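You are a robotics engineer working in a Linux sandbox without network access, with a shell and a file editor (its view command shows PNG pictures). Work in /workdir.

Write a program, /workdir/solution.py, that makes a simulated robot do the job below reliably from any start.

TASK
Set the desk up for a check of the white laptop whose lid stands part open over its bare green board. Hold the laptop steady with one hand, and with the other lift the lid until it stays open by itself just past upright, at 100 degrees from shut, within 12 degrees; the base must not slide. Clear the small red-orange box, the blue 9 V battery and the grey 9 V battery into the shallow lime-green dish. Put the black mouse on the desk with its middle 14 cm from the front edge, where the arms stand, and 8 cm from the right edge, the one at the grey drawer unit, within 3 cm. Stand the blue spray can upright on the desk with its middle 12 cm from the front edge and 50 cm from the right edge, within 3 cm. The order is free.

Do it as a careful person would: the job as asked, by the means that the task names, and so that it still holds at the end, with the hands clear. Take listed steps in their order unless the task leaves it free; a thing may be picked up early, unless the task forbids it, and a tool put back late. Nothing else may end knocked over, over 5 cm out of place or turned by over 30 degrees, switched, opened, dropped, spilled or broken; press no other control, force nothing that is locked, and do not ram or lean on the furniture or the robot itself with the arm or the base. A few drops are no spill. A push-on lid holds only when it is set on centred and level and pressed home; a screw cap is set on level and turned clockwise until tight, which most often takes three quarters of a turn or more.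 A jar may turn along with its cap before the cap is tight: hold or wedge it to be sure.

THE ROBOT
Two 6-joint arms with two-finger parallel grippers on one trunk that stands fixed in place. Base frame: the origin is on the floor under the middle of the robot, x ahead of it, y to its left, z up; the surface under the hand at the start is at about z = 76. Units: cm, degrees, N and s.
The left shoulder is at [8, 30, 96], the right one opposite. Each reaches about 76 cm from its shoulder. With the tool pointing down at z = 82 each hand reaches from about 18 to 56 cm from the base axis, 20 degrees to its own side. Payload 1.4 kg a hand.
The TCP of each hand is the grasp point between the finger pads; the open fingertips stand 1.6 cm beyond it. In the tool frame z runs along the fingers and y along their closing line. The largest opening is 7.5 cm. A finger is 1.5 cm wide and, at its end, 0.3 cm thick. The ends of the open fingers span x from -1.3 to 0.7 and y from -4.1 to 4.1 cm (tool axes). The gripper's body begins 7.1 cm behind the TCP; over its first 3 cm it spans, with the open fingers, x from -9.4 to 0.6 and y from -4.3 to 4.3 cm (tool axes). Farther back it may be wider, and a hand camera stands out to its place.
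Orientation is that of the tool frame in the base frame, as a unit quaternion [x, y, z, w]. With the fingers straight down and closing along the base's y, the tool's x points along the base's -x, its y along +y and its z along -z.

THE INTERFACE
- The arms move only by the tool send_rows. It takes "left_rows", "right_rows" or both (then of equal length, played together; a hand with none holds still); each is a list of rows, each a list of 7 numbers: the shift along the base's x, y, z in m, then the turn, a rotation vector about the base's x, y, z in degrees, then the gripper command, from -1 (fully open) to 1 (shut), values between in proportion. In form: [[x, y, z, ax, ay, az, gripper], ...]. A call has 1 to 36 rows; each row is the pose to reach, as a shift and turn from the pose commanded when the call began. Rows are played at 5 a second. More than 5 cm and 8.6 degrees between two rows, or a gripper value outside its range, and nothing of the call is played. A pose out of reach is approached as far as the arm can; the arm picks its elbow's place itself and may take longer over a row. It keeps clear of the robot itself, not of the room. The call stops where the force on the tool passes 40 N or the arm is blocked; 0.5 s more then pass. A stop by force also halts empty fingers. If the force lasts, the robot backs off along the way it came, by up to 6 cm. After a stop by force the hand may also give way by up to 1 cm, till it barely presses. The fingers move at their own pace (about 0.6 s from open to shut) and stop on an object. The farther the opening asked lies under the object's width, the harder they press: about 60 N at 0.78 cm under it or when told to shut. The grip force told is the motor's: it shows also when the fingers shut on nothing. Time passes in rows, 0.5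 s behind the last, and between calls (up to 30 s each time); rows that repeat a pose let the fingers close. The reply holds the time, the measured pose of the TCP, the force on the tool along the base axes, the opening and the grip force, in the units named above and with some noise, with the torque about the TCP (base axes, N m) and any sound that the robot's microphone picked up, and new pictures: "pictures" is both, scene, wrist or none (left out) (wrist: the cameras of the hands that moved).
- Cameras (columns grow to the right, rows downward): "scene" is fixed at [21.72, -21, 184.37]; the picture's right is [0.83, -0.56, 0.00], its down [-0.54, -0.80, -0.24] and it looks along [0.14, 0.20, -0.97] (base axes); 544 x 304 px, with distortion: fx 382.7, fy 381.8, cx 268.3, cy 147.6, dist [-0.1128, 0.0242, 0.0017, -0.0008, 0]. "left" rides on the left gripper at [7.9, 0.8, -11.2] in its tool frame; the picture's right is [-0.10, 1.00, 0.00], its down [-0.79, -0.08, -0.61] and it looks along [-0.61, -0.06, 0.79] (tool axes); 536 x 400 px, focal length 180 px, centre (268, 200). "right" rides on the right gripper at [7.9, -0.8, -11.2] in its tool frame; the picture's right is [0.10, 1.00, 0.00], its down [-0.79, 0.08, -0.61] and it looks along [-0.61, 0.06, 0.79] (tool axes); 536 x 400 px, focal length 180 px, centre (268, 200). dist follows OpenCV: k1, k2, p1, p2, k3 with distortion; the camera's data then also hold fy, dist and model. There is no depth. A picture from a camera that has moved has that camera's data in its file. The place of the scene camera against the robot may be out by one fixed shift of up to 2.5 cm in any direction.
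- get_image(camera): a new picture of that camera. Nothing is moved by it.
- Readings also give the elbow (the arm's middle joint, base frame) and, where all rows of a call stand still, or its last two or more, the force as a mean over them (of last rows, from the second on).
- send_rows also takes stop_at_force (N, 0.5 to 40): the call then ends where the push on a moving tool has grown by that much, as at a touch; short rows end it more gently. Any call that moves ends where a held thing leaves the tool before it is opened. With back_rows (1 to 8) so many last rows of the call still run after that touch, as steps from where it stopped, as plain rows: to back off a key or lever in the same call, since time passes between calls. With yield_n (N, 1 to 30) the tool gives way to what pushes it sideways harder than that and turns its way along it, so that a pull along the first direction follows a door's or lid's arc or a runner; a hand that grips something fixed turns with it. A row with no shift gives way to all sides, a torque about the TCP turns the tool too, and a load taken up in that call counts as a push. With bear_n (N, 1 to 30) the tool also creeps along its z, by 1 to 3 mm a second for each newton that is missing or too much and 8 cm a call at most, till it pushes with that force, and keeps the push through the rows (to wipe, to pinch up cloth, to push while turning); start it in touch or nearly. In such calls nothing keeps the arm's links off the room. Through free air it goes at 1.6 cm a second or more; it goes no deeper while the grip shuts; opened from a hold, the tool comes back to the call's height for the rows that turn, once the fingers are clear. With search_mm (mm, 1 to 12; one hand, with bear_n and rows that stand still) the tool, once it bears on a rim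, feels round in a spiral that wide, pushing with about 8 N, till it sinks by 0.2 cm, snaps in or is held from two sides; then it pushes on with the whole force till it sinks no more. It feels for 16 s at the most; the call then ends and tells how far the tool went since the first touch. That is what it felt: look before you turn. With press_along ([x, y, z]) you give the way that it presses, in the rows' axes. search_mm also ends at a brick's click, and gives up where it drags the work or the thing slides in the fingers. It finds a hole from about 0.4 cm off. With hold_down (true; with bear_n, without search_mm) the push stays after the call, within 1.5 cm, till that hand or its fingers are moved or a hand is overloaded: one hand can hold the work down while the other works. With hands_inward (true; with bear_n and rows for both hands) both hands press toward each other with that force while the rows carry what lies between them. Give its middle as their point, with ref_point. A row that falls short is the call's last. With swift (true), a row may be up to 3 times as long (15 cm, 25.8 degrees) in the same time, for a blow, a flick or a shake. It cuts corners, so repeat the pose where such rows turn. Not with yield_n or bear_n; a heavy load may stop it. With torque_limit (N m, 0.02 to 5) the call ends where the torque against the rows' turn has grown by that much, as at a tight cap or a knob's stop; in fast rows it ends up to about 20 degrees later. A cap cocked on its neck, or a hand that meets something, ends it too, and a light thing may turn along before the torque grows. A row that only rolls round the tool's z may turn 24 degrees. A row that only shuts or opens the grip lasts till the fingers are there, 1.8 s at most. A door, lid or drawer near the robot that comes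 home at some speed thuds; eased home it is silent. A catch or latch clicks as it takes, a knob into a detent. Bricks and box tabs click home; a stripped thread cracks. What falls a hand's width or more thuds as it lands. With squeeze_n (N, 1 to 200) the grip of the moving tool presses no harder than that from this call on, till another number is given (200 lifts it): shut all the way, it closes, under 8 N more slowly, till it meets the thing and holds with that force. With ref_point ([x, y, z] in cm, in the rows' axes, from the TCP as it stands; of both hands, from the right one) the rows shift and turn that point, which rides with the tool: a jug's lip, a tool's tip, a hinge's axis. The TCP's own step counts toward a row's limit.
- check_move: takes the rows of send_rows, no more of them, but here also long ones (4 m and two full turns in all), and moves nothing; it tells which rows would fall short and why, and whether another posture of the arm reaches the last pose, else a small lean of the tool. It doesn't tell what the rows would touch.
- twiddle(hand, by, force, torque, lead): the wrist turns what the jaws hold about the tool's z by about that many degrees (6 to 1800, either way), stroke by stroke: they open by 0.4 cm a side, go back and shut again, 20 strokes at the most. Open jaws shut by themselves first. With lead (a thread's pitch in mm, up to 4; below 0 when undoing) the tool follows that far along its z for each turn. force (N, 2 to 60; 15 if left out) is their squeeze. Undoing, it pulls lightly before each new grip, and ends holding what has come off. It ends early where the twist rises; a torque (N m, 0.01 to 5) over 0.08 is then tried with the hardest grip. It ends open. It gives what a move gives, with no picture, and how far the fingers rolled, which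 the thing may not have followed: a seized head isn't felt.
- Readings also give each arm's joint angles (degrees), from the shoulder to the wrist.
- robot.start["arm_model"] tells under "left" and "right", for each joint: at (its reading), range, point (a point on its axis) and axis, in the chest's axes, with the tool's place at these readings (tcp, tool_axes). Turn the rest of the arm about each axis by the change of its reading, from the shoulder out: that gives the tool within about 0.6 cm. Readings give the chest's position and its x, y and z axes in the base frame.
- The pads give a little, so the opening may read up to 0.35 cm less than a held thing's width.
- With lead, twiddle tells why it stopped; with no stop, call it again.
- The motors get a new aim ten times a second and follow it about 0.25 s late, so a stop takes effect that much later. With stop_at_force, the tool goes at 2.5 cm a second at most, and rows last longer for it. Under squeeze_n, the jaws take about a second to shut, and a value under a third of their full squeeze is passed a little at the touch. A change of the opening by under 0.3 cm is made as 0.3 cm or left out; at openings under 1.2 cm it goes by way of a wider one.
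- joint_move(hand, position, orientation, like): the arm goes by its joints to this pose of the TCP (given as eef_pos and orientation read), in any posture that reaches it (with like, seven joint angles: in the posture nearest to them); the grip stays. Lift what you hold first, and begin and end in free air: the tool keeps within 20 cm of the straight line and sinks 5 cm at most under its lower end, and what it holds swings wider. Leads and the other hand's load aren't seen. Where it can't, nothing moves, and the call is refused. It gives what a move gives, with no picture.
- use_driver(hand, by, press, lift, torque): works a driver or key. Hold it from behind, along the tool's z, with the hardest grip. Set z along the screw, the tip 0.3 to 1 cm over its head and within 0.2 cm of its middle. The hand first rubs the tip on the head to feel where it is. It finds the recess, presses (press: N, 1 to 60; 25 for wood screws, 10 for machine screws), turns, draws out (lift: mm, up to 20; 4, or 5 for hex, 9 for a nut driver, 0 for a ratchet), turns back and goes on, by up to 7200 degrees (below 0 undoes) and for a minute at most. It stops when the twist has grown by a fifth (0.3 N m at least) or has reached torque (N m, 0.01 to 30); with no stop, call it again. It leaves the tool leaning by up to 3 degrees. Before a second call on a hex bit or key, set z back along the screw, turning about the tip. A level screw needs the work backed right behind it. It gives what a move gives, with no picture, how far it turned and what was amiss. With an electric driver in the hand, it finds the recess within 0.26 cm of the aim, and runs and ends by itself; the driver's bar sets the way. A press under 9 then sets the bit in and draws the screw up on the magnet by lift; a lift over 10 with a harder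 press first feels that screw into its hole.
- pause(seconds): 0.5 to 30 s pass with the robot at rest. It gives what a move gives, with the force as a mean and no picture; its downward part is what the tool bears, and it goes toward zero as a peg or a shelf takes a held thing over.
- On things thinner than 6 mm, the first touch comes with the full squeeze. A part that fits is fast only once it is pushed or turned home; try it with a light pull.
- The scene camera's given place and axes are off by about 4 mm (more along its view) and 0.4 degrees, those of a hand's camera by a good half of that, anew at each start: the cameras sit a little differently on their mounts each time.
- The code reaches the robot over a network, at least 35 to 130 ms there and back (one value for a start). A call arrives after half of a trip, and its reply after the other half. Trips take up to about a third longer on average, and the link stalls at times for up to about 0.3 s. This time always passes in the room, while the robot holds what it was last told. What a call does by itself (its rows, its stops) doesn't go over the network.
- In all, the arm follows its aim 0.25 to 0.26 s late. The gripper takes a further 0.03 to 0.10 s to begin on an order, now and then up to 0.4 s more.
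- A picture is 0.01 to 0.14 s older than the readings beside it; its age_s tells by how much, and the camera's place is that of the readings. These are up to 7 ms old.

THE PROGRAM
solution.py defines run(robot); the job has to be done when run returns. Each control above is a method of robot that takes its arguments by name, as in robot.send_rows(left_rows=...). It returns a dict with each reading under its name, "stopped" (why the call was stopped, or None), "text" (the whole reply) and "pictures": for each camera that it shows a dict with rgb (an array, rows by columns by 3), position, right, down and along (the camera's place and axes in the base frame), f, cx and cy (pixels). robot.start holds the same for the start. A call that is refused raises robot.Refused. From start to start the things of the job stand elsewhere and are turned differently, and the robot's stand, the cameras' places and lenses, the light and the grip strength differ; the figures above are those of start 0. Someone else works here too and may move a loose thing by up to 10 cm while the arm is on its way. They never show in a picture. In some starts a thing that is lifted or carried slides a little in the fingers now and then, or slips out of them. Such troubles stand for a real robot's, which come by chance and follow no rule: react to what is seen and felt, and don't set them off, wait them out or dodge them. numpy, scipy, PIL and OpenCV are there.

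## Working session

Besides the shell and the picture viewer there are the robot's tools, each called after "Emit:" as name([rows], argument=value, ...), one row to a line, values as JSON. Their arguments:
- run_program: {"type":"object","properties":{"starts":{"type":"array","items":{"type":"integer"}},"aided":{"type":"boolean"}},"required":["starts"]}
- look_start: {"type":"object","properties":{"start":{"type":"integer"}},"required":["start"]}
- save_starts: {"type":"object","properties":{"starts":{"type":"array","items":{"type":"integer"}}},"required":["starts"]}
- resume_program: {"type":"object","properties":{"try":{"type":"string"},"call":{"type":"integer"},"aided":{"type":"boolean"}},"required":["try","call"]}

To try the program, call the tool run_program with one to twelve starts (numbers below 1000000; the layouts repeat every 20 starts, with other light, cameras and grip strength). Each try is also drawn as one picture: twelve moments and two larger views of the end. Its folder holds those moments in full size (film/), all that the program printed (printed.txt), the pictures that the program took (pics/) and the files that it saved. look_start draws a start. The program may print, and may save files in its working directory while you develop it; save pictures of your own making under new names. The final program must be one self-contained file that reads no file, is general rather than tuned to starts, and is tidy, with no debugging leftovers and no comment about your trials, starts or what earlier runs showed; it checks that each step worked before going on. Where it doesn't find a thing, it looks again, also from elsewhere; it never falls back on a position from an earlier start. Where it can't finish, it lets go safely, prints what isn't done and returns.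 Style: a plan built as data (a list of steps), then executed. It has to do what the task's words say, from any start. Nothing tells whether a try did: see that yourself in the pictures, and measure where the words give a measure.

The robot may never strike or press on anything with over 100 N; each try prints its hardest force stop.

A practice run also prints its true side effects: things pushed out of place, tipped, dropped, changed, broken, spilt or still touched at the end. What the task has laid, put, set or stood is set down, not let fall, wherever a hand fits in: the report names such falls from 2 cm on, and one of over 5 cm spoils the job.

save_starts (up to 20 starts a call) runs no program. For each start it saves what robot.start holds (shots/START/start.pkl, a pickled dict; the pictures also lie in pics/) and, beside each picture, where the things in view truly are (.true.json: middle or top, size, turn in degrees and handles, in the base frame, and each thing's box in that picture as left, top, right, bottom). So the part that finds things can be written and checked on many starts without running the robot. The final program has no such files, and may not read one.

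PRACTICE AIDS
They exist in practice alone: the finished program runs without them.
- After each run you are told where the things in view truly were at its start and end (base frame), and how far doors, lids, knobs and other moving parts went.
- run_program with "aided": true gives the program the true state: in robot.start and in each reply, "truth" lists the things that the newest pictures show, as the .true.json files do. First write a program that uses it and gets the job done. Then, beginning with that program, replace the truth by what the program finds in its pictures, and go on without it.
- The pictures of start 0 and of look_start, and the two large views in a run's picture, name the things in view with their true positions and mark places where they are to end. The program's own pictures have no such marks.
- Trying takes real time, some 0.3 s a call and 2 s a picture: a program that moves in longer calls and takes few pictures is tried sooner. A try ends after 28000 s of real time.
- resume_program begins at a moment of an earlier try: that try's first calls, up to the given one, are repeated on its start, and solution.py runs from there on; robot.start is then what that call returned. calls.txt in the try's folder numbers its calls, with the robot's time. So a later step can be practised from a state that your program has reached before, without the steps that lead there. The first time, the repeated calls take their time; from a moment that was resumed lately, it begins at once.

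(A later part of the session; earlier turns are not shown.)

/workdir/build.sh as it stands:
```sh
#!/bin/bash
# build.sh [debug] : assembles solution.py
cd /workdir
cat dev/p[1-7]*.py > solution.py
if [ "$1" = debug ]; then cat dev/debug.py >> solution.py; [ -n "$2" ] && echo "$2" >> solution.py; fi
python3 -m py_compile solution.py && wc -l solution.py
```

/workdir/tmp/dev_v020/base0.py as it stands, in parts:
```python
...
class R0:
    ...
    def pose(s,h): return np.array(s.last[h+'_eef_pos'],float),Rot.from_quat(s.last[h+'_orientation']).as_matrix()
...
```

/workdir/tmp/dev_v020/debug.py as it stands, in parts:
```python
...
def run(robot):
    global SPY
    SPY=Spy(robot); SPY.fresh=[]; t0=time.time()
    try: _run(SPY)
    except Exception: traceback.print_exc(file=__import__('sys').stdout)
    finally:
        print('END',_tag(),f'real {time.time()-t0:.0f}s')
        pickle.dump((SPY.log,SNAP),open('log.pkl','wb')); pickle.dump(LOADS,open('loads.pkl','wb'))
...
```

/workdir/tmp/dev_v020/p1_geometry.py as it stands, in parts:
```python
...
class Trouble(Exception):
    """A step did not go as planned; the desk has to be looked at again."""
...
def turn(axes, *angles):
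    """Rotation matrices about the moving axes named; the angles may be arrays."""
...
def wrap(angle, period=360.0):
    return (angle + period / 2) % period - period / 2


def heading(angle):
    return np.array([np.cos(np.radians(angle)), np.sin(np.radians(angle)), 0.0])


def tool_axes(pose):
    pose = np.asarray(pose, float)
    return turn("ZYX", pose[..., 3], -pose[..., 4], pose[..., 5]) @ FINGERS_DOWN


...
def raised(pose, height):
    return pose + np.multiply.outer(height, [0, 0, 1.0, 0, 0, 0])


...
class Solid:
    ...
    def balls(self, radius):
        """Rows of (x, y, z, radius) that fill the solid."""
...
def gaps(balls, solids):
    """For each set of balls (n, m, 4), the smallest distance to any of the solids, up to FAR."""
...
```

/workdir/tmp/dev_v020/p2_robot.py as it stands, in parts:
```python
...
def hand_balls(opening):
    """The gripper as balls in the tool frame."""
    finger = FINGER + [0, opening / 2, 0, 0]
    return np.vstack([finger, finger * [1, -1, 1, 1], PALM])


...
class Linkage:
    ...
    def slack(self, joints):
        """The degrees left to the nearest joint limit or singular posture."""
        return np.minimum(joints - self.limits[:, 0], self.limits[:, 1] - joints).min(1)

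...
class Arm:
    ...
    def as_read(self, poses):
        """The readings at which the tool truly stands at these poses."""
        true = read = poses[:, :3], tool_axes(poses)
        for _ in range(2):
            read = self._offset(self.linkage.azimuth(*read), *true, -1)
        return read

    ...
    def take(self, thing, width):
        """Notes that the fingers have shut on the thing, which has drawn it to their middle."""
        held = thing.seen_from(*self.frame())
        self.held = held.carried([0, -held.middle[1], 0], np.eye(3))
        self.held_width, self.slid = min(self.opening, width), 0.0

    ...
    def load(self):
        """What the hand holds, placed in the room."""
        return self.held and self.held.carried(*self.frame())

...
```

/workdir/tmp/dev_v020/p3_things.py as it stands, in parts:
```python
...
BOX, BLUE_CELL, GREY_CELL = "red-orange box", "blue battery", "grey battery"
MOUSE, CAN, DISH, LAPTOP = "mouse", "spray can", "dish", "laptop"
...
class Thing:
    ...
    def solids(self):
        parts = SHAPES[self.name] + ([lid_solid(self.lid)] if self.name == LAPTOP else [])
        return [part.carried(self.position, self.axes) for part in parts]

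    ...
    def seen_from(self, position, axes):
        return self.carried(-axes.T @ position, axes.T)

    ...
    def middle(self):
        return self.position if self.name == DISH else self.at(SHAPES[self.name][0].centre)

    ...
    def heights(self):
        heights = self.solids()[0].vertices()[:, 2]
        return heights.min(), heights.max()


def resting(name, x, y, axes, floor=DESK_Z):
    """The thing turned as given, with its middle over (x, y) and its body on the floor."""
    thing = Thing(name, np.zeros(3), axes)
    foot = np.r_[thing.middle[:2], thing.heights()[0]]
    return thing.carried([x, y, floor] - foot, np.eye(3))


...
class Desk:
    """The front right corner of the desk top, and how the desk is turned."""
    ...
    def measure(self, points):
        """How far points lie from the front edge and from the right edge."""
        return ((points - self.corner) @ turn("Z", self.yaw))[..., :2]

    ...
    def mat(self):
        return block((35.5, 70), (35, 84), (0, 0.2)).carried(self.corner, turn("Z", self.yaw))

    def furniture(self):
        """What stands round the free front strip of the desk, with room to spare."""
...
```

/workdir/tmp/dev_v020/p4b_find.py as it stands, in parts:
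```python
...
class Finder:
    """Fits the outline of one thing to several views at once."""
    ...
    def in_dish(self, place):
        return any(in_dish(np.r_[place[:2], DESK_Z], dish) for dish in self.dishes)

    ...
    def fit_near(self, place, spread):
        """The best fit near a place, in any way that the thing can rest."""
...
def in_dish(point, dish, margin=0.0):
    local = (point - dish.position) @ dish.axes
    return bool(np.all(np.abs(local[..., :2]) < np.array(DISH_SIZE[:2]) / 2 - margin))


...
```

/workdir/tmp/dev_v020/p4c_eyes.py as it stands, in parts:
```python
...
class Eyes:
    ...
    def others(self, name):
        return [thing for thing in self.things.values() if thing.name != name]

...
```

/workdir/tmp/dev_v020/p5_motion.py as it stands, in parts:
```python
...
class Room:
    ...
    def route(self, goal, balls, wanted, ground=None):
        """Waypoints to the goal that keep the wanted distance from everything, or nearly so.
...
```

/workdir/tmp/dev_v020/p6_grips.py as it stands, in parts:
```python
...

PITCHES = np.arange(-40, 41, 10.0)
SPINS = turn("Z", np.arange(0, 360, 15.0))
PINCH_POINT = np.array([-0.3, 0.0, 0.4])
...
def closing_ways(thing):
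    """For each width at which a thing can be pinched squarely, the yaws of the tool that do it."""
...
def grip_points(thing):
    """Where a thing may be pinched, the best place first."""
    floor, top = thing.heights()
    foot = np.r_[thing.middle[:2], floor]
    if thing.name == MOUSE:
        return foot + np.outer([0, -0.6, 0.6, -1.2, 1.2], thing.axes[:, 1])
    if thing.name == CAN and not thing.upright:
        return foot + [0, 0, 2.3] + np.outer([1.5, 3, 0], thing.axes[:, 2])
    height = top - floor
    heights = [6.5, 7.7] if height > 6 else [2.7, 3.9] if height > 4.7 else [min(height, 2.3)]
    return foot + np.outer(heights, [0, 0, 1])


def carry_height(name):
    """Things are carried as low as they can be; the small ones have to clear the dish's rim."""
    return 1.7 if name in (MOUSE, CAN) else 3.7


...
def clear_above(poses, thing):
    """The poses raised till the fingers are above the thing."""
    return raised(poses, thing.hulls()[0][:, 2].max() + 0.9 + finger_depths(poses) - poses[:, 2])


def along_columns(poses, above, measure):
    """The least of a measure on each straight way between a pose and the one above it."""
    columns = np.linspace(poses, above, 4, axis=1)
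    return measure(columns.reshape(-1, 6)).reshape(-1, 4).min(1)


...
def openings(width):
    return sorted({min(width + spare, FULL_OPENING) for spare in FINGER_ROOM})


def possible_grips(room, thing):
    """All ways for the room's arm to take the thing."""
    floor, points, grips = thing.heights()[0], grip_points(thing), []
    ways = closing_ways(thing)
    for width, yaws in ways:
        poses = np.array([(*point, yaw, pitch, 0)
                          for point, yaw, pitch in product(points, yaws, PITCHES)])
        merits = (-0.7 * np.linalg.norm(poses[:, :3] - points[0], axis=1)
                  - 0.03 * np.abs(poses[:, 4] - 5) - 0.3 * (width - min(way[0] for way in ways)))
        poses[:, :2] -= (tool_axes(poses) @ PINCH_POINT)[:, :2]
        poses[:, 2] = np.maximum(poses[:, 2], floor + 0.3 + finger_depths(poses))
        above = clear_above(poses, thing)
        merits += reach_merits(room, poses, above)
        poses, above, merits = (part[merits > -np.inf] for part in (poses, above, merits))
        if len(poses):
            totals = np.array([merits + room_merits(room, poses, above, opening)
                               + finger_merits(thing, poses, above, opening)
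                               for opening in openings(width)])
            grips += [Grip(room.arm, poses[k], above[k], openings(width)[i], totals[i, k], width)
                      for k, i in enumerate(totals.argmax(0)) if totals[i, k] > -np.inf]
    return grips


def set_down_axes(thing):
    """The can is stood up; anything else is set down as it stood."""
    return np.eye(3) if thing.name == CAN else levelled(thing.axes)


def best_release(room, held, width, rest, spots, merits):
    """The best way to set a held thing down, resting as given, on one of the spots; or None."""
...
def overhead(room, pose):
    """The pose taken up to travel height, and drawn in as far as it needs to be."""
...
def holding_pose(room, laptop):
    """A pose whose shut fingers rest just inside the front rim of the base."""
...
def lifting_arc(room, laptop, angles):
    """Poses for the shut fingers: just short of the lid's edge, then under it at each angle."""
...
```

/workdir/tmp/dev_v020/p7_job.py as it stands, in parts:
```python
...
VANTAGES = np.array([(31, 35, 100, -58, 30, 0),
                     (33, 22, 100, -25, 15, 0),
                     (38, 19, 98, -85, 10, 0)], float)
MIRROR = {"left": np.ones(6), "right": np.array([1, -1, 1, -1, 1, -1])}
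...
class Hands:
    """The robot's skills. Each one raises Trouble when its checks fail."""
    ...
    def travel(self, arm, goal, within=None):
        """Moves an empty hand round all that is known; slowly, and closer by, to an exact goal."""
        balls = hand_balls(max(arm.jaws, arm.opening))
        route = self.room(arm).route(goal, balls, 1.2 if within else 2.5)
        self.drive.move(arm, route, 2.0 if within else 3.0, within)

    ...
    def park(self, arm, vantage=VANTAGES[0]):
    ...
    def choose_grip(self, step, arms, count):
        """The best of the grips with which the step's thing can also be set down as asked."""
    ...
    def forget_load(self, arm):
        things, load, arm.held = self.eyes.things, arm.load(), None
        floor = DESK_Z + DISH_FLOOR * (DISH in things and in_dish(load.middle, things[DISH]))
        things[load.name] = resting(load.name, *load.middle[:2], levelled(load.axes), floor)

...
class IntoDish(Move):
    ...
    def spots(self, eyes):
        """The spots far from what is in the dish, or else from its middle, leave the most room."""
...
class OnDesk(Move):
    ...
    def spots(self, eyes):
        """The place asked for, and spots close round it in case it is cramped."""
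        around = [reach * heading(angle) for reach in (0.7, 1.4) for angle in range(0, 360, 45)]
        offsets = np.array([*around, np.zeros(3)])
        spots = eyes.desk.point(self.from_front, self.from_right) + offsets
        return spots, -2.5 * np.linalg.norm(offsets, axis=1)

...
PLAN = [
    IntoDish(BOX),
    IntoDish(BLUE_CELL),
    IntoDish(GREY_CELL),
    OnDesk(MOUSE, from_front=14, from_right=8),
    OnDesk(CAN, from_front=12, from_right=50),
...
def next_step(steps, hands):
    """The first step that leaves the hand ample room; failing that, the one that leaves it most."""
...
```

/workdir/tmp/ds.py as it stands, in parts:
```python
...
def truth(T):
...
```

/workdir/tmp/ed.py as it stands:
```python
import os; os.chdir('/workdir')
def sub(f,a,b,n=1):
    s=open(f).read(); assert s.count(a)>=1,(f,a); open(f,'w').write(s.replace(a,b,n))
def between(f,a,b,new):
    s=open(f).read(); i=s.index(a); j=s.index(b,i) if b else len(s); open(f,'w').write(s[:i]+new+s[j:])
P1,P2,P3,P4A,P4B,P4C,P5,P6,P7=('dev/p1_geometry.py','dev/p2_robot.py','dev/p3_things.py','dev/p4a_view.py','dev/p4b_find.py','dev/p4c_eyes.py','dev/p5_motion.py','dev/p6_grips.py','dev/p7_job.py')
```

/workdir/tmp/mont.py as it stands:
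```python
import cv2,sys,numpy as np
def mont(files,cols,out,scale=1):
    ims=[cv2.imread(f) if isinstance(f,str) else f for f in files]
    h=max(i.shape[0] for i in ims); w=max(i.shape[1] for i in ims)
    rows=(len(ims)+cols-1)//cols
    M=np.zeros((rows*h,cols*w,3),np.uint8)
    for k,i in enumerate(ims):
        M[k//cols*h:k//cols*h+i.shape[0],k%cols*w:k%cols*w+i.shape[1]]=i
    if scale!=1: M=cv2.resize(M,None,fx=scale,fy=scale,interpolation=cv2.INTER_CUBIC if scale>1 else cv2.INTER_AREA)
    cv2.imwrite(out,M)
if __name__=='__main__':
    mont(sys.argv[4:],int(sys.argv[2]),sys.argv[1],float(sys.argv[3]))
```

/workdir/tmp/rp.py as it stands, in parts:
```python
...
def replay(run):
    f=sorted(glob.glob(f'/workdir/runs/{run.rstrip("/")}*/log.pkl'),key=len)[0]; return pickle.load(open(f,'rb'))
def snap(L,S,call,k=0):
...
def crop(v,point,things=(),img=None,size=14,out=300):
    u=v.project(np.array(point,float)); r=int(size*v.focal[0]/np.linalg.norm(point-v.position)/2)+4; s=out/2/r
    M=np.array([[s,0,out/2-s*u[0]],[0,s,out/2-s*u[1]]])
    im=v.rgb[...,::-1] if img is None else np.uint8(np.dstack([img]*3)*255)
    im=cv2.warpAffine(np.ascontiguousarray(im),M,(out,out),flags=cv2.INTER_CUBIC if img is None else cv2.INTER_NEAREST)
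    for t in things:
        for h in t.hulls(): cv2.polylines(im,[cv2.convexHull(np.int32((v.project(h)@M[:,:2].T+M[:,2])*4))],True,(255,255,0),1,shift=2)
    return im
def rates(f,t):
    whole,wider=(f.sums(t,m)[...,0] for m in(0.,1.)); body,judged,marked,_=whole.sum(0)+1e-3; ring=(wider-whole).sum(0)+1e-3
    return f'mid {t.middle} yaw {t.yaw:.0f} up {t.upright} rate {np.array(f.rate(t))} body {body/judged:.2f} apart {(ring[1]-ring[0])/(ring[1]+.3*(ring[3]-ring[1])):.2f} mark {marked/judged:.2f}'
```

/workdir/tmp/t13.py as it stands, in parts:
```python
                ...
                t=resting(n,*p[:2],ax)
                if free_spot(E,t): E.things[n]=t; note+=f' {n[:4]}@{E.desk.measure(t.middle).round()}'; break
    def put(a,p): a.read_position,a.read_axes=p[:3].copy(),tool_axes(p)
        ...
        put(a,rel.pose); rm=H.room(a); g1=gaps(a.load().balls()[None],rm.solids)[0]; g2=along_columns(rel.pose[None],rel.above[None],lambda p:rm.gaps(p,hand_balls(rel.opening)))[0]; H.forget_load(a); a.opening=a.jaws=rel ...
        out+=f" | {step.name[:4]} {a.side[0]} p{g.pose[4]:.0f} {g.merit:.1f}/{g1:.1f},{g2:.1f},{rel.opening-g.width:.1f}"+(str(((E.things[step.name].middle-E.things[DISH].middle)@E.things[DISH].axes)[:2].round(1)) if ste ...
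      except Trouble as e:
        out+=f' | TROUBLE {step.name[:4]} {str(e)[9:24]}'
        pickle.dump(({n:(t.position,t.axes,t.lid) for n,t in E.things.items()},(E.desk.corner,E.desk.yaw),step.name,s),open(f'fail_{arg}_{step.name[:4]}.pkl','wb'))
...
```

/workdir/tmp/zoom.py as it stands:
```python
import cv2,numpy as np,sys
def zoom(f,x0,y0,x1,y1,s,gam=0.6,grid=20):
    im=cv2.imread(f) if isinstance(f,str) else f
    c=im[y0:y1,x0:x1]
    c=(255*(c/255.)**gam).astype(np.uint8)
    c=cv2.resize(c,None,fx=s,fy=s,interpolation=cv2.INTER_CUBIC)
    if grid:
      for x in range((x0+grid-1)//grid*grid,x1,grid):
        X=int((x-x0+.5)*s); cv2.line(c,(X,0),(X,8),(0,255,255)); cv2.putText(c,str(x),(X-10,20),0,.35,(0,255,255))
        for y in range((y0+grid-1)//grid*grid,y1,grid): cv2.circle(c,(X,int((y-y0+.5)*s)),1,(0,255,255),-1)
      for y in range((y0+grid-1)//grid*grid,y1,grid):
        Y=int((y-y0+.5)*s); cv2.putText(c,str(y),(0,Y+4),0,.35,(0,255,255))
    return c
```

Emit:
run_program(starts=[41], aided=true)

```text
start 41: the program ran to its end; ended at 248 s after 168 calls; force stops 0; side effects: none; picture: runs/021_start41/film.png
truly, at the start (base frame, cm): opened laptop middle [61.7, -9.3, 76.9], turned -100.0 degrees; laptop lid middle [66.1, -10.1, 85.7], turned to 55.0 degrees (shut 0.0, open 130.0); wireless mouse middle [29.7, -18.9, 77.5], turned -171.0 degrees; bare desk edge top [37.5, 41.0, 76.0], turned -90.0 degrees; small orange box middle [36.6, 13.8, 77.2], turned -135.0 degrees; green parts dish middle [34.8, 0.8, 76.9], turned -104.0 degrees; 9 V battery middle [59.3, 17.0, 78.4], turned 99.0 degrees; 9 V battery middle [47.0, -4.3, 78.4], turned -114.0 degrees; contact cleaner can middle [52.8, 27.8, 81.3], turned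 -30.0 degrees; spray button middle [51.6, 28.0, 87.7], slid to -0.0 (shut 0.0, open 0.2); old toothbrush middle [66.0, 25.7, 77.3], turned 37.0 degrees; touchpad bracket middle [64.8, 45.2, 76.2], turned -94.0 degrees; keyboard ribbon middle [71.8, 31.5, 77.2], its own corners [[66.8, 32.8, 76.5], [66.8, 30.4, 76.9], [76.8, 30.1, 77.0], [77.0, 32.5, 77.0]], 100% lying open; laptop fan middle [59.9, 0.2, 77.2], turned to 0.0 degrees (shut 0.0, open 360.0); woven work mat middle [77.3, 30.0, 76.1], turned -92.0 degrees; red precision screwdriver middle [74.1, 17.9, 76.9], turned 86.0 degrees
truly, at the end (base frame, cm): opened laptop middle [61.6, -9.2, 76.9], turned -100.0 degrees; laptop lid middle [72.4, -11.2, 87.0], turned to 98.5 degrees (shut 0.0, open 130.0); wireless mouse middle [39.2, -21.1, 77.5], turned -171.0 degrees; bare desk edge top [37.5, 41.0, 76.0], turned -90.0 degrees; small orange box middle [35.8, 4.5, 77.6], turned -108.0 degrees; green parts dish middle [34.8, 0.8, 76.9], turned -104.0 degrees; 9 V battery middle [59.3, 17.0, 78.4], turned 99.0 degrees; 9 V battery middle [34.3, -2.4, 78.8], turned -99.0 degrees; contact cleaner can middle [37.5, 19.8, 81.3], turned -36.0 degrees; spray button middle [36.3, 20.1, 87.7], slid to -0.0 (shut 0.0, open 0.2); touchpad bracket middle [64.8, 45.2, 76.2], turned -94.0 degrees; old toothbrush middle [66.0, 25.7, 77.3], turned 37.0 degrees
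truly, parts that move: laptop lid turns from 0 (shut) to 130 (open) degrees: 55 at the start, 54.8 to 98.5 on the way, 98.5 at the end; spray button slides from 0 (shut) to 2 (open) mm: -0 at the start, -0 to -0 on the way, -0 at the end; laptop fan turns from 0 (shut) to 360 (open) degrees: 0 at the start, 0 to 0 on the way, 0 at the end; tape roll turns from 0 (shut) to 360 (open) degrees: -0 at the start, -0 to -0 on the way, -0 at the end
Trouble: there is no room to take the blue battery and set it down
Trouble: there is no room to take the blue battery and set it down
Trouble: there is no room to take the blue battery and set it down
Trouble: there is no room to take the blue battery and set it down
Trouble: there is no room to take the blue battery and set it down
Trouble: there is no room to take the blue battery and set it down
NOT done: put the blue battery into the dish
END [168 t=237.1] real 310s
```

```bash
cd /workdir; grep "look 3" runs/021_start41/debug.txt | grep -o "^\[[^]]*\]\|blue[^|]*" | paste - - ; cd tmp; cat > t21.py <<'E'
from rp import *
np.set_printoptions(precision=2,suppress=True,linewidth=200)
L,S=replay('021_start41')
calls=[s['call'] for s in S if len(s['views'])==3]; print(calls)
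ims=[]
for c in (calls[0],calls[4]):
    V,desk,T,w=snap(L,S,c)
    f=Finder(BLUE_CELL,V,desk,[t for n,t in T.items() if n!=BLUE_CELL])
    t=f.fit_near(np.array([59.3,17,78]),1.2); true=resting(BLUE_CELL,59.3,17,turn('Z',99))
    print(rates(f,t)); print(rates(f,true))
    for v in V: ims+=[crop(v,true.middle,[t],size=16,out=240),crop(v,true.middle,[true],img=v.colours['blue'],size=16,out=240)]
mont(ims,6,'a.png')
E
python3 t21.py
```

```text
[  5 t=  9.5]	blue 59.3,16.0 -85 (e 0.0,-1.0 -4) 
[ 36 t= 55.2]	blue 59.3,16.0 -85 (e 0.0,-1.0 -4) 
[ 64 t= 97.8]	blue 59.3,16.0 -90 (e 0.0,-1.0 -9) 
[ 90 t=135.4]	blue 59.3,16.0 -90 (e 0.0,-1.0 -9) 
[117 t=170.9]	blue 59.3,16.1 -90 (e 0.0,-0.9 -9) 
[150 t=237.1]	blue 59.2,16.2 -90 (e -0.1,-0.8 -9) 
[153 t=237.1]	blue 59.2,16.2 -90 (e -0.1,-0.8 -9) 
[156 t=237.1]	blue 59.3,16.2 -90 (e -0.0,-0.8 -9) 
[159 t=237.1]	blue 59.2,16.2 -90 (e -0.1,-0.8 -9) 
[162 t=237.1]	blue 59.2,16.2 -90 (e -0.1,-0.8 -9) 
[165 t=237.1]	blue 59.2,16.2 -90 (e -0.1,-0.8 -9) 
[168 t=237.1]	blue 59.2,16.2 -90 (e -0.1,-0.8 -9) 
[5, 36, 64, 90, 117, 150, 153, 156, 159, 162, 165, 168]
mid [59.3  15.95 78.4 ] yaw -85 up True rate [0.96 0.89 1.  ] body 0.95 apart 0.53 mark 0.69
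mid [59.3 17.  78.4] yaw 99 up True rate [0.8  0.64 1.  ] body 0.89 apart 0.40 mark 0.68
mid [59.3 16.2 78.4] yaw -89 up True rate [0.95 0.86 1.  ] body 0.99 apart 0.52 mark 0.74
mid [59.3 17.  78.4] yaw 99 up True rate [0.8 0.7 1. ] body 0.95 apart 0.42 mark 0.73
```

```bash
cd /workdir; head -3 runs/021_start41/debug.txt | cut -c1-400; cd tmp; cat > t22.py <<'E'
from rp import *
np.set_printoptions(precision=1,suppress=True,linewidth=200)
L,S=replay('021_start41')
class R: Refused=ValueError
r=R(); r.start=L[0][2]; H=Hands(r); E=H.eyes
V,E.desk,E.things,w=snap(L,S,150)
def put(a,p): a.read_position,a.read_axes=p[:3].copy(),tool_axes(p)
for a in H.arms: put(a,VANTAGES[0]*MIRROR[a.side])
step=PLAN[1]; th=E.things[BLUE_CELL]; print(E.desk,th.middle,E.desk.measure(th.middle))
for z in E.desk.furniture(): print(gaps(th.balls()[None],[z]),end=' ')
arm=H.arms[0]
room=H.room(arm,BLUE_CELL); G=possible_grips(room,th); print(arm.side,len(G))
for g in sorted(G,key=lambda g:-g.merit)[:12]:
    held=th.seen_from(g.pose[:3],tool_axes(g.pose))
    rel=best_release(room,held,g.width,set_down_axes(th),*step.spots(E))
    print(g.pose,g.opening,round(g.merit,1),room.slack(np.array([g.pose,g.above])),rel and (rel.pose,round(rel.merit,1)))
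E
python3 t22.py
```

```text
[  5 t=  9.5]   align [ 1.07  1.77  0.48  1.65 -3.96 -0.79]
[  5 t=  9.5]   align [ 1.03  1.32  0.2   4.    1.25 -0.4 ]
desk Desk(corner=array([ 24.99, -30.22,  76.  ]), yaw=np.float64(-0.5)) shift [-1.05 -1.55 -0.  ] [(array([0.1 , 0.21, 0.48]), array([-3.84, -0.01, -0.92])), (array([ 0.15, -0.25,  0.19]), array([ 2.41,  3.28, -0.66]))]
Desk(corner=array([ 25. , -30.2,  76. ]), yaw=np.float64(-0.5)) [59.3 16.1 78.4] [33.9 46.7]
[4.] [4.] [4.] [0.9] [4.] [4.] [4.] left 0
```

View /workdir/tmp/a.png

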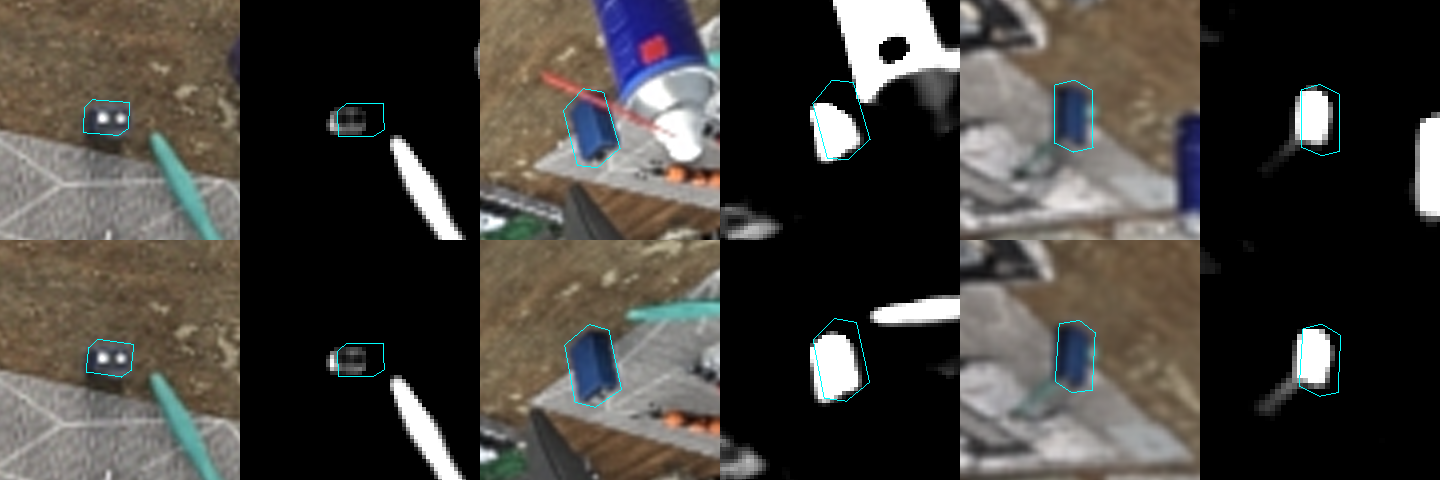

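```bash
cd /workdir/tmp; cat >> t22.py <<'E'
print(th.yaw,th.heights(),closing_ways(th),grip_points(th))
for width,yaws in closing_ways(th):
  for pt in grip_points(th):
    for yaw in yaws:
      poses=np.array([(*pt,yaw,p,0) for p in np.arange(-40,61,10.)]); poses[:,:2]-=(tool_axes(poses)@PINCH_POINT)[:,:2]
      above=clear_above(poses,th)
      sl=along_columns(poses,above,room.slack)
      print(width,pt[2],round(yaw),'slack',sl.round(0))
      if sl.max()>0:
        for o in openings(width): print('    ',round(o,1),along_columns(poses,above,lambda p:room.gaps(p,hand_balls(o))).round(1))
E
python3 t22.py | tail -n +3
```

```text
-90.0 (np.float64(76.0), np.float64(80.80000000000001)) [(np.float64(2.6), array([-180.,    0.])), (np.float64(1.8), array([-90.,  90.]))] [[59.3 16.1 78.7]
 [59.3 16.1 79.9]]
2.6 78.7 -180 slack [-47. -46. -45. -46. -46. -47. -49. -50. -52. -54. -56.]
2.6 78.7 0 slack [-30. -23. -15. -15. -15. -15.  13.  39.  57.  56.  54.]
     3.9 [-1.3 -0.2 -0.2 -0.2 -0.2 -0.1 -0.2 -0.2 -0.1 -0.1 -0.7]
     4.8 [-1.3 -0.5 -0.5 -0.5 -0.5 -0.4 -0.5 -0.4 -0.4 -0.5 -0.7]
     6.0 [-1.3 -0.9 -0.9 -0.8 -0.8 -0.9 -0.8 -0.7 -0.7 -0.8 -0.8]
2.6 79.9 -180 slack [-47. -46. -45. -46. -46. -47. -49. -50. -52. -54. -56.]
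2.6 79.9 0 slack [-30. -23. -15. -15. -15. -15.  13.  39.  57.  56.  54.]
     3.9 [-0.1  0.1 -0.  -0.   0.1  0.2  0.3  0.3  0.2  0.2  0.4]
     4.8 [-0.1 -0.1 -0.1 -0.   0.1  0.1  0.2  0.1  0.1  0.2  0.4]
     6.0 [-0.2 -0.2 -0.1 -0.   0.1  0.1  0.   0.   0.1  0.2  0.4]
1.8 78.7 -90 slack [-15. -15. -15. -15. -15. -15. -15. -15. -15. -11.  -6.]
1.8 78.7 90 slack [-10. -15. -15. -15. -15. -15. -15. -15. -16. -22. -31.]
1.8 79.9 -90 slack [-15. -15. -15. -15. -15. -15. -15. -15. -15. -11.  -6.]
1.8 79.9 90 slack [-10. -15. -15. -15. -15. -15. -15. -15. -16. -22. -31.]
```

```bash
cd /workdir/tmp; cat > t23.py <<'E'
# offline planning with noisy measurements; args: first last seeds [move]
from ds import *
class R:
    Refused=ValueError
def free_spot(E,t):
    return min(gaps(t.balls()[None],E.solids(t.name)+[E.desk.mat()])[0]-1.0,E.desk.measure(t.middle).min()-(6 if t.name==DISH else 2.5))>0 and (t.name==DISH or not in_dish(t.middle,E.things[DISH],-2))
a0,a1,seeds=map(int,sys.argv[1:4]); move=len(sys.argv)>4
for s in range(a0,a1+1):
  for seed in range(seeds):
    rng=np.random.default_rng(seed*100+s+7777*move)
    st,T=load(s); r=R(); r.start=st; H=Hands(r); E=H.eyes; E.things,E.desk=truth(T); note=''
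    if move:
        for n in rng.choice([BOX,BLUE_CELL,GREY_CELL,MOUSE,CAN,DISH],2,replace=False):
            for _ in range(50):
                t=E.things[n]; p=t.middle+rng.uniform(3,10)*heading(rng.uniform(0,360)); t=resting(n,*p[:2],turn('Z',rng.uniform(0,360)) if n!=DISH else t.axes)
                if free_spot(E,t) and (n!=DISH or not any(in_dish(o.middle,t,-2) for o in E.others(DISH))): E.things[n]=t; note+=f' {n[:4]}@{E.desk.measure(t.middle).round()}'; break
    common=np.r_[rng.normal(0,.6,2),0]
    for n,t in E.things.items():
        p=t.middle+common+rng.normal(0,.2,3); lid=t.lid
        E.things[n]=resting(n,*p[:2],turn('Z',rng.normal(0,8 if n in(BOX,BLUE_CELL,GREY_CELL) else 1.5))@t.axes); E.things[n].lid=lid
    E.desk=Desk(E.desk.corner+common+np.r_[rng.normal(0,.35,2),0],rng.normal(0,.4))
    for a in H.arms: a.wrist_error=rng.normal(0,2.7,3); a.shift_error=rng.normal(0,.3,3)
    def put(a,p): a.read_position,a.read_axes=(x[0] for x in a.as_read(p[None]))
    def go(a,route,step=3,within=None):
        put(a,route[-1]); a.opening=a.jaws if not a.held else a.opening
    H.drive.move=go; H.drive.follow=go
    for a in H.arms: put(a,VANTAGES[0]*MIRROR[a.side])
    out=f'{s}:{seed}{note}'; todo=list(PLAN[:5]); t0=time.time(); bad=False
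    while todo:
      step=next_step(todo,H); todo.remove(step)
      try:
        g=H.choose_grip(step,H.arms,3); a=g.arm; a.jaws=g.opening
        H.travel(a,overhead(H.room(a),g.above)); H.travel(a,g.above,.5); put(a,g.pose); a.opening=g.width; th=E.things.pop(step.name); a.take(th,g.width); put(a,raised(g.pose,carry_height(step.name)))
        rel=best_release(H.room(a),a.held,g.width,set_down_axes(th),*step.spots(E))
        if rel is None: raise Trouble('there is no release')
        over=raised(rel.pose,carry_height(step.name)-(0.4 if step.watched else 0))
        way=H.room(a).route(over,np.vstack([hand_balls(a.opening),a.held.balls()]),1.4,E.ground); top=max(way[:,2])-max(over[2],a.pose()[2])
        put(a,rel.pose); H.forget_load(a); a.opening=a.jaws=rel.opening; put(a,rel.above); H.park(a)
        skew=wrap(g.pose[3]-th.yaw,90)*(step.name!=CAN)
        if g.merit<3.5 or top>.3 or abs(skew)>1 or abs(g.pose[4])>40: out+=f" | {step.name[:4]} {a.side[0]} p{g.pose[4]:.0f} s{skew:.0f} z{g.pose[2]-76:.1f} m{g.merit:.1f}"+(f' UP{top:.1f}' if top>.3 else ''); bad=True
      except Trouble as e:
        out+=f' | TROUBLE {step.name[:4]} {str(e)[9:24]}'; bad=True
        for a in H.arms:
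            if a.held: H.forget_load(a)
            put(a,VANTAGES[0]*MIRROR[a.side])
    try:
        lap=E.things[LAPTOP]; room=H.room(H.arms[0],LAPTOP); room.solids.append(lap.solids()[1]); p=holding_pose(room,lap); H.travel(H.arms[0],overhead(room,p)); put(H.arms[0],p); H.arms[0].opening=0
        H.arms[1].jaws=H.arms[1].opening=0
        arc=lifting_arc(H.room(H.arms[1],LAPTOP),lap,np.arange(55,107,2)); H.travel(H.arms[1],arc[0]+np.r_[-8*heading(arc[0][3]),0,0,0])
    except Trouble as e: out+=f' | TROUBLE lid {e}'; bad=True
    if bad or seed==0 and s%5==0: print(out,f'{time.time()-t0:.0f}s',flush=True)
E
export OMP_NUM_THREADS=1 OPENBLAS_NUM_THREADS=1; time (python3 t23.py 0 9 3 > o1.txt & python3 t23.py 10 19 3 > o2.txt; wait); cat o1.txt o2.txt
```

```text
Still running in the background as job /tmp/bash_jobs.1000/ee100f0f49d8 (pid 6492).
```

```bash
cat /tmp/bash_jobs.1000/ee100f0f49d8/std*
```

```text
real	12m54.817s
user	23m13.982s
sys	1m5.338s
0:0 24s
1:0 | blue l p20 s0 z3.9 m1.2 23s
1:2 | blue l p30 s0 z3.9 m1.4 23s
3:2 | mous r p-10 s0 z2.0 m3.0 32s
5:0 28s
7:1 | mous r p-20 s0 z2.1 m3.3 26s
9:2 | grey r p10 s0 z2.7 m5.5 UP0.7 24s
10:0 31s
10:1 | blue r p30 s-0 z2.7 m5.1 UP0.7 32s
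10:2 | blue l p-30 s0 z2.7 m4.4 UP1.4 26s
14:0 | red- l p-20 s0 z2.3 m4.3 UP0.7 28s
14:2 | red- l p0 s0 z2.3 m5.3 UP0.7 25s
15:0 | red- l p10 s0 z2.3 m5.2 UP3.0 | mous r p-30 s0 z2.2 m3.2 27s
16:1 | TROUBLE red- no room to take 24s
16:2 | red- l p40 s0 z2.3 m1.3 29s
19:0 | red- l p0 s0 z2.3 m5.3 UP1.4 29s
19:1 | red- l p0 s-0 z2.3 m5.3 UP1.4 28s
19:2 | red- l p0 s0 z2.3 m5.5 UP1.4 32s
```

```bash
cd /workdir/tmp; cat > ed2.py <<'E'
from ed import *
sub(P6,'PITCHES = np.arange(-40, 41, 10.0)\n','''PITCHES = np.arange(-40, 61, 10.0)
# Fingers that shut a little askew turn a light thing square.
SKEWS = (0, -12, 12)
''')
sub(P6,'[2.7, 3.9] if height > 4.7','[2.7, 3.9, 4.6] if height > 4.7')
sub(P6,'''        poses = np.array([(*point, yaw, pitch, 0)
                          for point, yaw, pitch in product(points, yaws, PITCHES)])
        merits = (-0.7 * np.linalg.norm(poses[:, :3] - points[0], axis=1)
''','''        choices = list(product(points, yaws, [0] if thing.name == CAN else SKEWS, PITCHES))
        poses = np.array([(*point, yaw + skew, pitch, 0) for point, yaw, skew, pitch in choices])
        skews = np.array([abs(skew) for _, _, skew, _ in choices])
        merits = (-0.7 * np.linalg.norm(poses[:, :3] - points[0], axis=1) - 0.1 * skews
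''')
E
python3 ed2.py; export OMP_NUM_THREADS=1 OPENBLAS_NUM_THREADS=1; python3 t22.py | head -12;  time (python3 t23.py 1 1 8 > o1.txt & python3 t23.py 16 16 8 > o2.txt; wait); cat o1.txt o2.txt; python3 - <<'E'
from ds import *
np.set_printoptions(precision=1,suppress=True,linewidth=200)
th,d=truth(load(16)[1]); print({n:(t.middle[:2],round(t.yaw)) for n,t in th.items()},d)
E
```

```text
Desk(corner=array([ 25. , -30.2,  76. ]), yaw=np.float64(-0.5)) [59.3 16.1 78.4] [33.9 46.7]
[4.] [4.] [4.] [0.9] [4.] [4.] [4.] left 40
[ 59.2  16.6  78.7 -78.   40.    0. ] 5.2 3.3 [25.5 20.6] (array([  35. ,    0.4,   79.1, -108. ,   40. ,    0. ]), np.float64(10.9))
[ 59.2  16.6  78.7 -78.   50.    0. ] 5.2 2.8 [22.6 22.6] (array([  35. ,    0.4,   79.1, -108. ,   50. ,    0. ]), np.float64(10.1))
[ 59.2  16.6  78.7 -78.   30.    0. ] 5.2 2.5 [14.4  6. ] (array([ 35. ,   0.9,  79.1, -93. ,  30. ,   0. ]), np.float64(11.4))
[ 59.2  16.6  79.9 -78.   40.    0. ] 5.2 2.5 [24.5 20.6] (array([ 32.7,   1.5,  80.3, -93. ,  40. ,   0. ]), np.float64(12.7))
[ 59.2  16.6  79.9 -78.   50.    0. ] 5.2 2.1 [22.6 22.6] (array([ 32.6,   1. ,  80.3, -93. ,  50. ,   0. ]), np.float64(12.9))
[58.9 16.1 80.6  0.  30.   0. ] 6.0 2.0 [42.  39.4] (array([  33.9,    1.2,   81. , -105. ,   30. ,    0. ]), np.float64(13.7))
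[ 59.2  16.6  80.6 -78.   40.    0. ] 5.2 2.0 [23.9 20.6] (array([ 32.7,   1.5,  81. , -93. ,  40. ,   0. ]), np.float64(13.7))
[58.8 16.1 80.6  0.  40.   0. ] 6.0 1.8 [58.5 56.7] (array([ 33.7,   0.7,  81. , -90. ,  40. ,   0. ]), np.float64(13.1))
[58.8 16.1 80.6  0.  50.   0. ] 6.0 1.7 [56.4 56.4] (array([ 32.7,   1.5,  81. , -90. ,  50. ,   0. ]), np.float64(12.7))
[58.9 16.1 80.6  0.  20.   0. ] 6.0 1.7 [17.9 13.2] (array([  33.9,    1.1,   81. , -105. ,   20. ,    0. ]), np.float64(13.7))
1:0 | blue l p30 s12 z2.7 m3.3 26s
1:2 | blue l p30 s0 z4.6 m2.3 23s
1:3 | blue l p30 s0 z4.6 m2.1 24s
1:5 | blue l p30 s0 z4.6 m2.2 26s
1:7 | blue l p30 s0 z4.6 m2.7 25s
16:1 | red- l p50 s0 z2.3 m4.3 32s
16:2 | red- l p10 s-12 z2.3 m3.3 31s
16:3 | red- l p50 s0 z2.3 m4.0 36s
16:4 | red- l p50 s0 z2.3 m4.2 28s
16:5 | red- l p50 s0 z2.3 m4.2 32s
16:6 | red- l p50 s0 z2.3 m4.3 36s
{'laptop': (array([ 56.7, -14.3]), -10), 'mouse': (array([ 24.7, -25.7]), 57), 'red-orange box': (array([36.7, 20.7]), 45), 'dish': (array([33.6, -3.6]), 142), 'spray can': (array([47.9, 22.5]), -158), 'blue battery': (array([44.2,  9.7]), 158), 'grey battery': (array([ 42.3, -25.4]), 83)} Desk(corner=array([ 20.5, -34. ,  76. ]), yaw=0.0)
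real	4m30.476s
user	7m33.913s
sys	0m19.726s
```

```bash
cd /workdir; ./build.sh debug "
_pg=possible_grips
def possible_grips(room,thing):
    G=_pg(room,thing)
    for g in G:
        if g.pose[4]>45: g.merit+=2.5
        if thing.name!=CAN and abs(wrap(g.pose[3]-thing.yaw,90))>5: g.merit+=1.3
    return G
"
```

```text
1895 solution.py
```

Emit:
run_program(starts=[41,16,4], aided=true)

```text
start 41: the program ran to its end; ended at 316 s after 215 calls; force stops 0; side effects: none; picture: runs/022_start41/film.png
truly, at the start (base frame, cm): opened laptop middle [61.7, -9.3, 76.9], turned -100.0 degrees; laptop lid middle [66.1, -10.1, 85.7], turned to 55.0 degrees (shut 0.0, open 130.0); wireless mouse middle [29.7, -18.9, 77.5], turned -171.0 degrees; bare desk edge top [37.5, 41.0, 76.0], turned -90.0 degrees; small orange box middle [36.6, 13.8, 77.2], turned -135.0 degrees; green parts dish middle [34.8, 0.8, 76.9], turned -104.0 degrees; 9 V battery middle [59.3, 17.0, 78.4], turned 99.0 degrees; 9 V battery middle [47.0, -4.3, 78.4], turned -114.0 degrees; contact cleaner can middle [52.8, 27.8, 81.3], turned -30.0 degrees; spray button middle [51.6, 28.0, 87.7], slid to -0.0 (shut 0.0, open 0.2); old toothbrush middle [66.0, 25.7, 77.3], turned 37.0 degrees; touchpad bracket middle [64.8, 45.2, 76.2], turned -94.0 degrees; keyboard ribbon middle [71.8, 31.5, 77.2], its own corners [[66.8, 32.8, 76.5], [66.8, 30.4, 76.9], [76.8, 30.1, 77.0], [77.0, 32.5, 77.0]], 100% lying open; laptop fan middle [59.9, 0.2, 77.2], turned to 0.0 degrees (shut 0.0, open 360.0); woven work mat middle [77.3, 30.0, 76.1], turned -92.0 degrees; red precision screwdriver middle [74.1, 17.9, 76.9], turned 86.0 degrees
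truly, at the end (base frame, cm): opened laptop middle [61.7, -9.2, 76.9], turned -100.0 degrees; laptop lid middle [72.4, -11.2, 87.1], turned to 98.0 degrees (shut 0.0, open 130.0); wireless mouse middle [39.3, -21.1, 77.5], turned -171.0 degrees; bare desk edge top [37.5, 41.0, 76.0], turned -90.0 degrees; small orange box middle [35.8, 3.7, 77.6], turned -105.0 degrees; green parts dish middle [34.8, 0.8, 76.9], turned -104.0 degrees; 9 V battery middle [33.4, 0.2, 78.8], turned 8.0 degrees; 9 V battery middle [33.7, -3.1, 78.8], turned -102.0 degrees; contact cleaner can middle [37.2, 20.1, 81.3], turned -38.0 degrees; spray button middle [36.0, 20.5, 87.7], slid to -0.0 (shut 0.0, open 0.2); touchpad bracket middle [64.8, 45.2, 76.2], turned -94.0 degrees; old toothbrush middle [66.0, 25.7, 77.3], turned 37.0 degrees
truly, parts that move: laptop lid turns from 0 (shut) to 130 (open) degrees: 55 at the start, 54.8 to 98 on the way, 98 at the end; spray button slides from 0 (shut) to 2 (open) mm: -0 at the start, -0 to -0 on the way, -0 at the end; laptop fan turns from 0 (shut) to 360 (open) degrees: 0 at the start, 0 to 0 on the way, -0 at the end; tape roll turns from 0 (shut) to 360 (open) degrees: -0 at the start, -0 to -0 on the way, -0 at the end
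END [215 t=316.2] real 419s

start 16: the program ran to its end; ended at 357 s after 212 calls; force stops 0; side effects: none; picture: runs/022_start16/film.png
truly, at the start (base frame, cm): opened laptop middle [56.7, -14.3, 76.9], turned -100.0 degrees; laptop lid middle [61.1, -15.1, 85.7], turned to 55.0 degrees (shut 0.0, open 130.0); wireless mouse middle [24.7, -25.7, 77.5], turned 57.0 degrees; bare desk edge top [32.5, 36.0, 76.0], turned -90.0 degrees; small orange box middle [36.7, 20.7, 77.2], turned 45.0 degrees; green parts dish middle [33.6, -3.6, 76.9], turned 142.0 degrees; 9 V battery middle [44.2, 9.7, 78.4], turned 158.0 degrees; 9 V battery middle [42.3, -25.4, 78.4], turned 83.0 degrees; contact cleaner can middle [47.9, 22.5, 81.3], turned 22.0 degrees; spray button middle [47.0, 21.7, 87.7], slid to -0.0 (shut 0.0, open 0.2); touchpad bracket middle [59.8, 40.2, 76.2], turned -94.0 degrees; old toothbrush middle [61.0, 20.7, 77.3], turned 37.0 degrees; keyboard ribbon middle [66.8, 26.5, 77.2], its own corners [[61.8, 27.8, 76.5], [61.8, 25.4, 76.9], [71.8, 25.1, 77.0], [72.0, 27.5, 77.0]], 100% lying open; laptop fan middle [54.9, -4.8, 77.2], turned to 0.0 degrees (shut 0.0, open 360.0); woven work mat middle [72.3, 25.0, 76.1], turned -92.0 degrees; laptop top case middle [73.3, 27.9, 76.8], turned -93.0 degrees
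truly, at the end (base frame, cm): opened laptop middle [56.7, -14.2, 76.9], turned -100.0 degrees; laptop lid middle [67.3, -16.2, 87.1], turned to 97.1 degrees (shut 0.0, open 130.0); wireless mouse middle [34.2, -26.1, 77.5], turned 57.0 degrees; bare desk edge top [32.5, 36.0, 76.0], turned -90.0 degrees; small orange box middle [35.5, -5.6, 77.6], turned 50.0 degrees; green parts dish middle [33.6, -3.6, 76.9], turned 142.0 degrees; 9 V battery middle [30.9, -1.1, 78.8], turned -154.0 degrees; 9 V battery middle [31.6, -4.9, 78.8], turned 123.0 degrees; contact cleaner can middle [32.0, 15.4, 81.3], turned 25.0 degrees; spray button middle [31.1, 14.5, 87.7], slid to -0.0 (shut 0.0, open 0.2); touchpad bracket middle [59.8, 40.2, 76.2], turned -94.0 degrees; old toothbrush middle [61.0, 20.7, 77.3], turned 37.0 degrees; keyboard ribbon middle [66.8, 26.5, 77.2], its own corners [[61.8, 27.8, 76.5], [61.8, 25.4, 76.9], [71.8, 25.1, 77.0], [72.0, 27.5, 77.0]], 100% lying open; laptop fan middle [54.9, -4.7, 77.2], turned to 0.0 degrees (shut 0.0, open 360.0)
truly, parts that move: laptop lid turns from 0 (shut) to 130 (open) degrees: 55 at the start, 54.8 to 97.1 on the way, 97.1 at the end; spray button slides from 0 (shut) to 2 (open) mm: -0 at the start, -0 to -0 on the way, -0 at the end; laptop fan turns from 0 (shut) to 360 (open) degrees: 0 at the start, 0 to 0 on the way, 0 at the end; tape roll turns from 0 (shut) to 360 (open) degrees: -0 at the start, -0 to -0 on the way, -0 at the end
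Trouble: the blue battery has slipped out of the fingers
END [212 t=356.4] real 453s

start 4: the program ran to its end; ended at 325 s after 205 calls; force stops 0; side effects: none; picture: runs/022_start4/film.png
truly, at the start (base frame, cm): opened laptop middle [56.7, -14.3, 76.9], turned -100.0 degrees; laptop lid middle [61.1, -15.1, 85.7], turned to 55.0 degrees (shut 0.0, open 130.0); wireless mouse middle [23.3, -20.9, 77.5], turned -127.0 degrees; bare desk edge top [32.5, 36.0, 76.0], turned -90.0 degrees; small orange box middle [30.3, 8.9, 77.2], turned -32.0 degrees; green parts dish middle [33.7, -5.7, 76.9], turned 8.0 degrees; 9 V battery middle [47.1, 9.4, 78.4], turned 44.0 degrees; 9 V battery middle [39.6, -19.1, 78.4], turned 97.0 degrees; contact cleaner can middle [47.8, 21.9, 81.3], turned -8.0 degrees; spray button middle [46.6, 21.7, 87.7], slid to -0.0 (shut 0.0, open 0.2); touchpad bracket middle [59.8, 40.2, 76.2], turned -94.0 degrees; old toothbrush middle [61.0, 20.7, 77.3], turned 37.0 degrees; keyboard ribbon middle [66.8, 26.5, 77.2], its own corners [[61.8, 27.8, 76.5], [61.8, 25.4, 76.9], [71.8, 25.1, 77.0], [72.0, 27.5, 77.0]], 100% lying open; laptop fan middle [54.9, -4.8, 77.2], turned to 0.0 degrees (shut 0.0, open 360.0); woven work mat middle [72.3, 25.0, 76.1], turned -92.0 degrees; laptop top case middle [73.3, 27.9, 76.8], turned -93.0 degrees
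truly, at the end (base frame, cm): opened laptop middle [56.7, -14.2, 76.9], turned -100.0 degrees; laptop lid middle [67.4, -16.2, 87.1], turned to 98.0 degrees (shut 0.0, open 130.0); wireless mouse middle [34.0, -26.2, 77.5], turned -127.0 degrees; bare desk edge top [32.5, 36.0, 76.0], turned -90.0 degrees; small orange box middle [36.7, -5.4, 77.6], turned -73.0 degrees; green parts dish middle [33.7, -5.7, 76.9], turned 8.0 degrees; 9 V battery middle [30.1, -6.3, 78.8], turned 35.0 degrees; 9 V battery middle [33.8, -2.9, 78.8], turned 26.0 degrees; contact cleaner can middle [32.5, 15.8, 81.3], turned 0.0 degrees; spray button middle [31.4, 15.4, 87.7], slid to -0.0 (shut 0.0, open 0.2); touchpad bracket middle [59.8, 40.2, 76.2], turned -94.0 degrees; old toothbrush middle [61.0, 20.7, 77.3], turned 37.0 degrees; keyboard ribbon middle [66.8, 26.5, 77.2], its own corners [[61.8, 27.8, 76.5], [61.8, 25.4, 76.9], [71.8, 25.1, 77.0], [72.0, 27.5, 77.0]], 100% lying open
truly, parts that move: laptop lid turns from 0 (shut) to 130 (open) degrees: 55 at the start, 54.8 to 98 on the way, 98 at the end; spray button slides from 0 (shut) to 2 (open) mm: -0 at the start, -0 to -0 on the way, -0 at the end; laptop fan turns from 0 (shut) to 360 (open) degrees: 0 at the start, 0 to 0 on the way, 0 at the end; tape roll turns from 0 (shut) to 360 (open) degrees: -0 at the start, -0 to -0 on the way, -0 at the end
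END [205 t=324.7] real 421s
```

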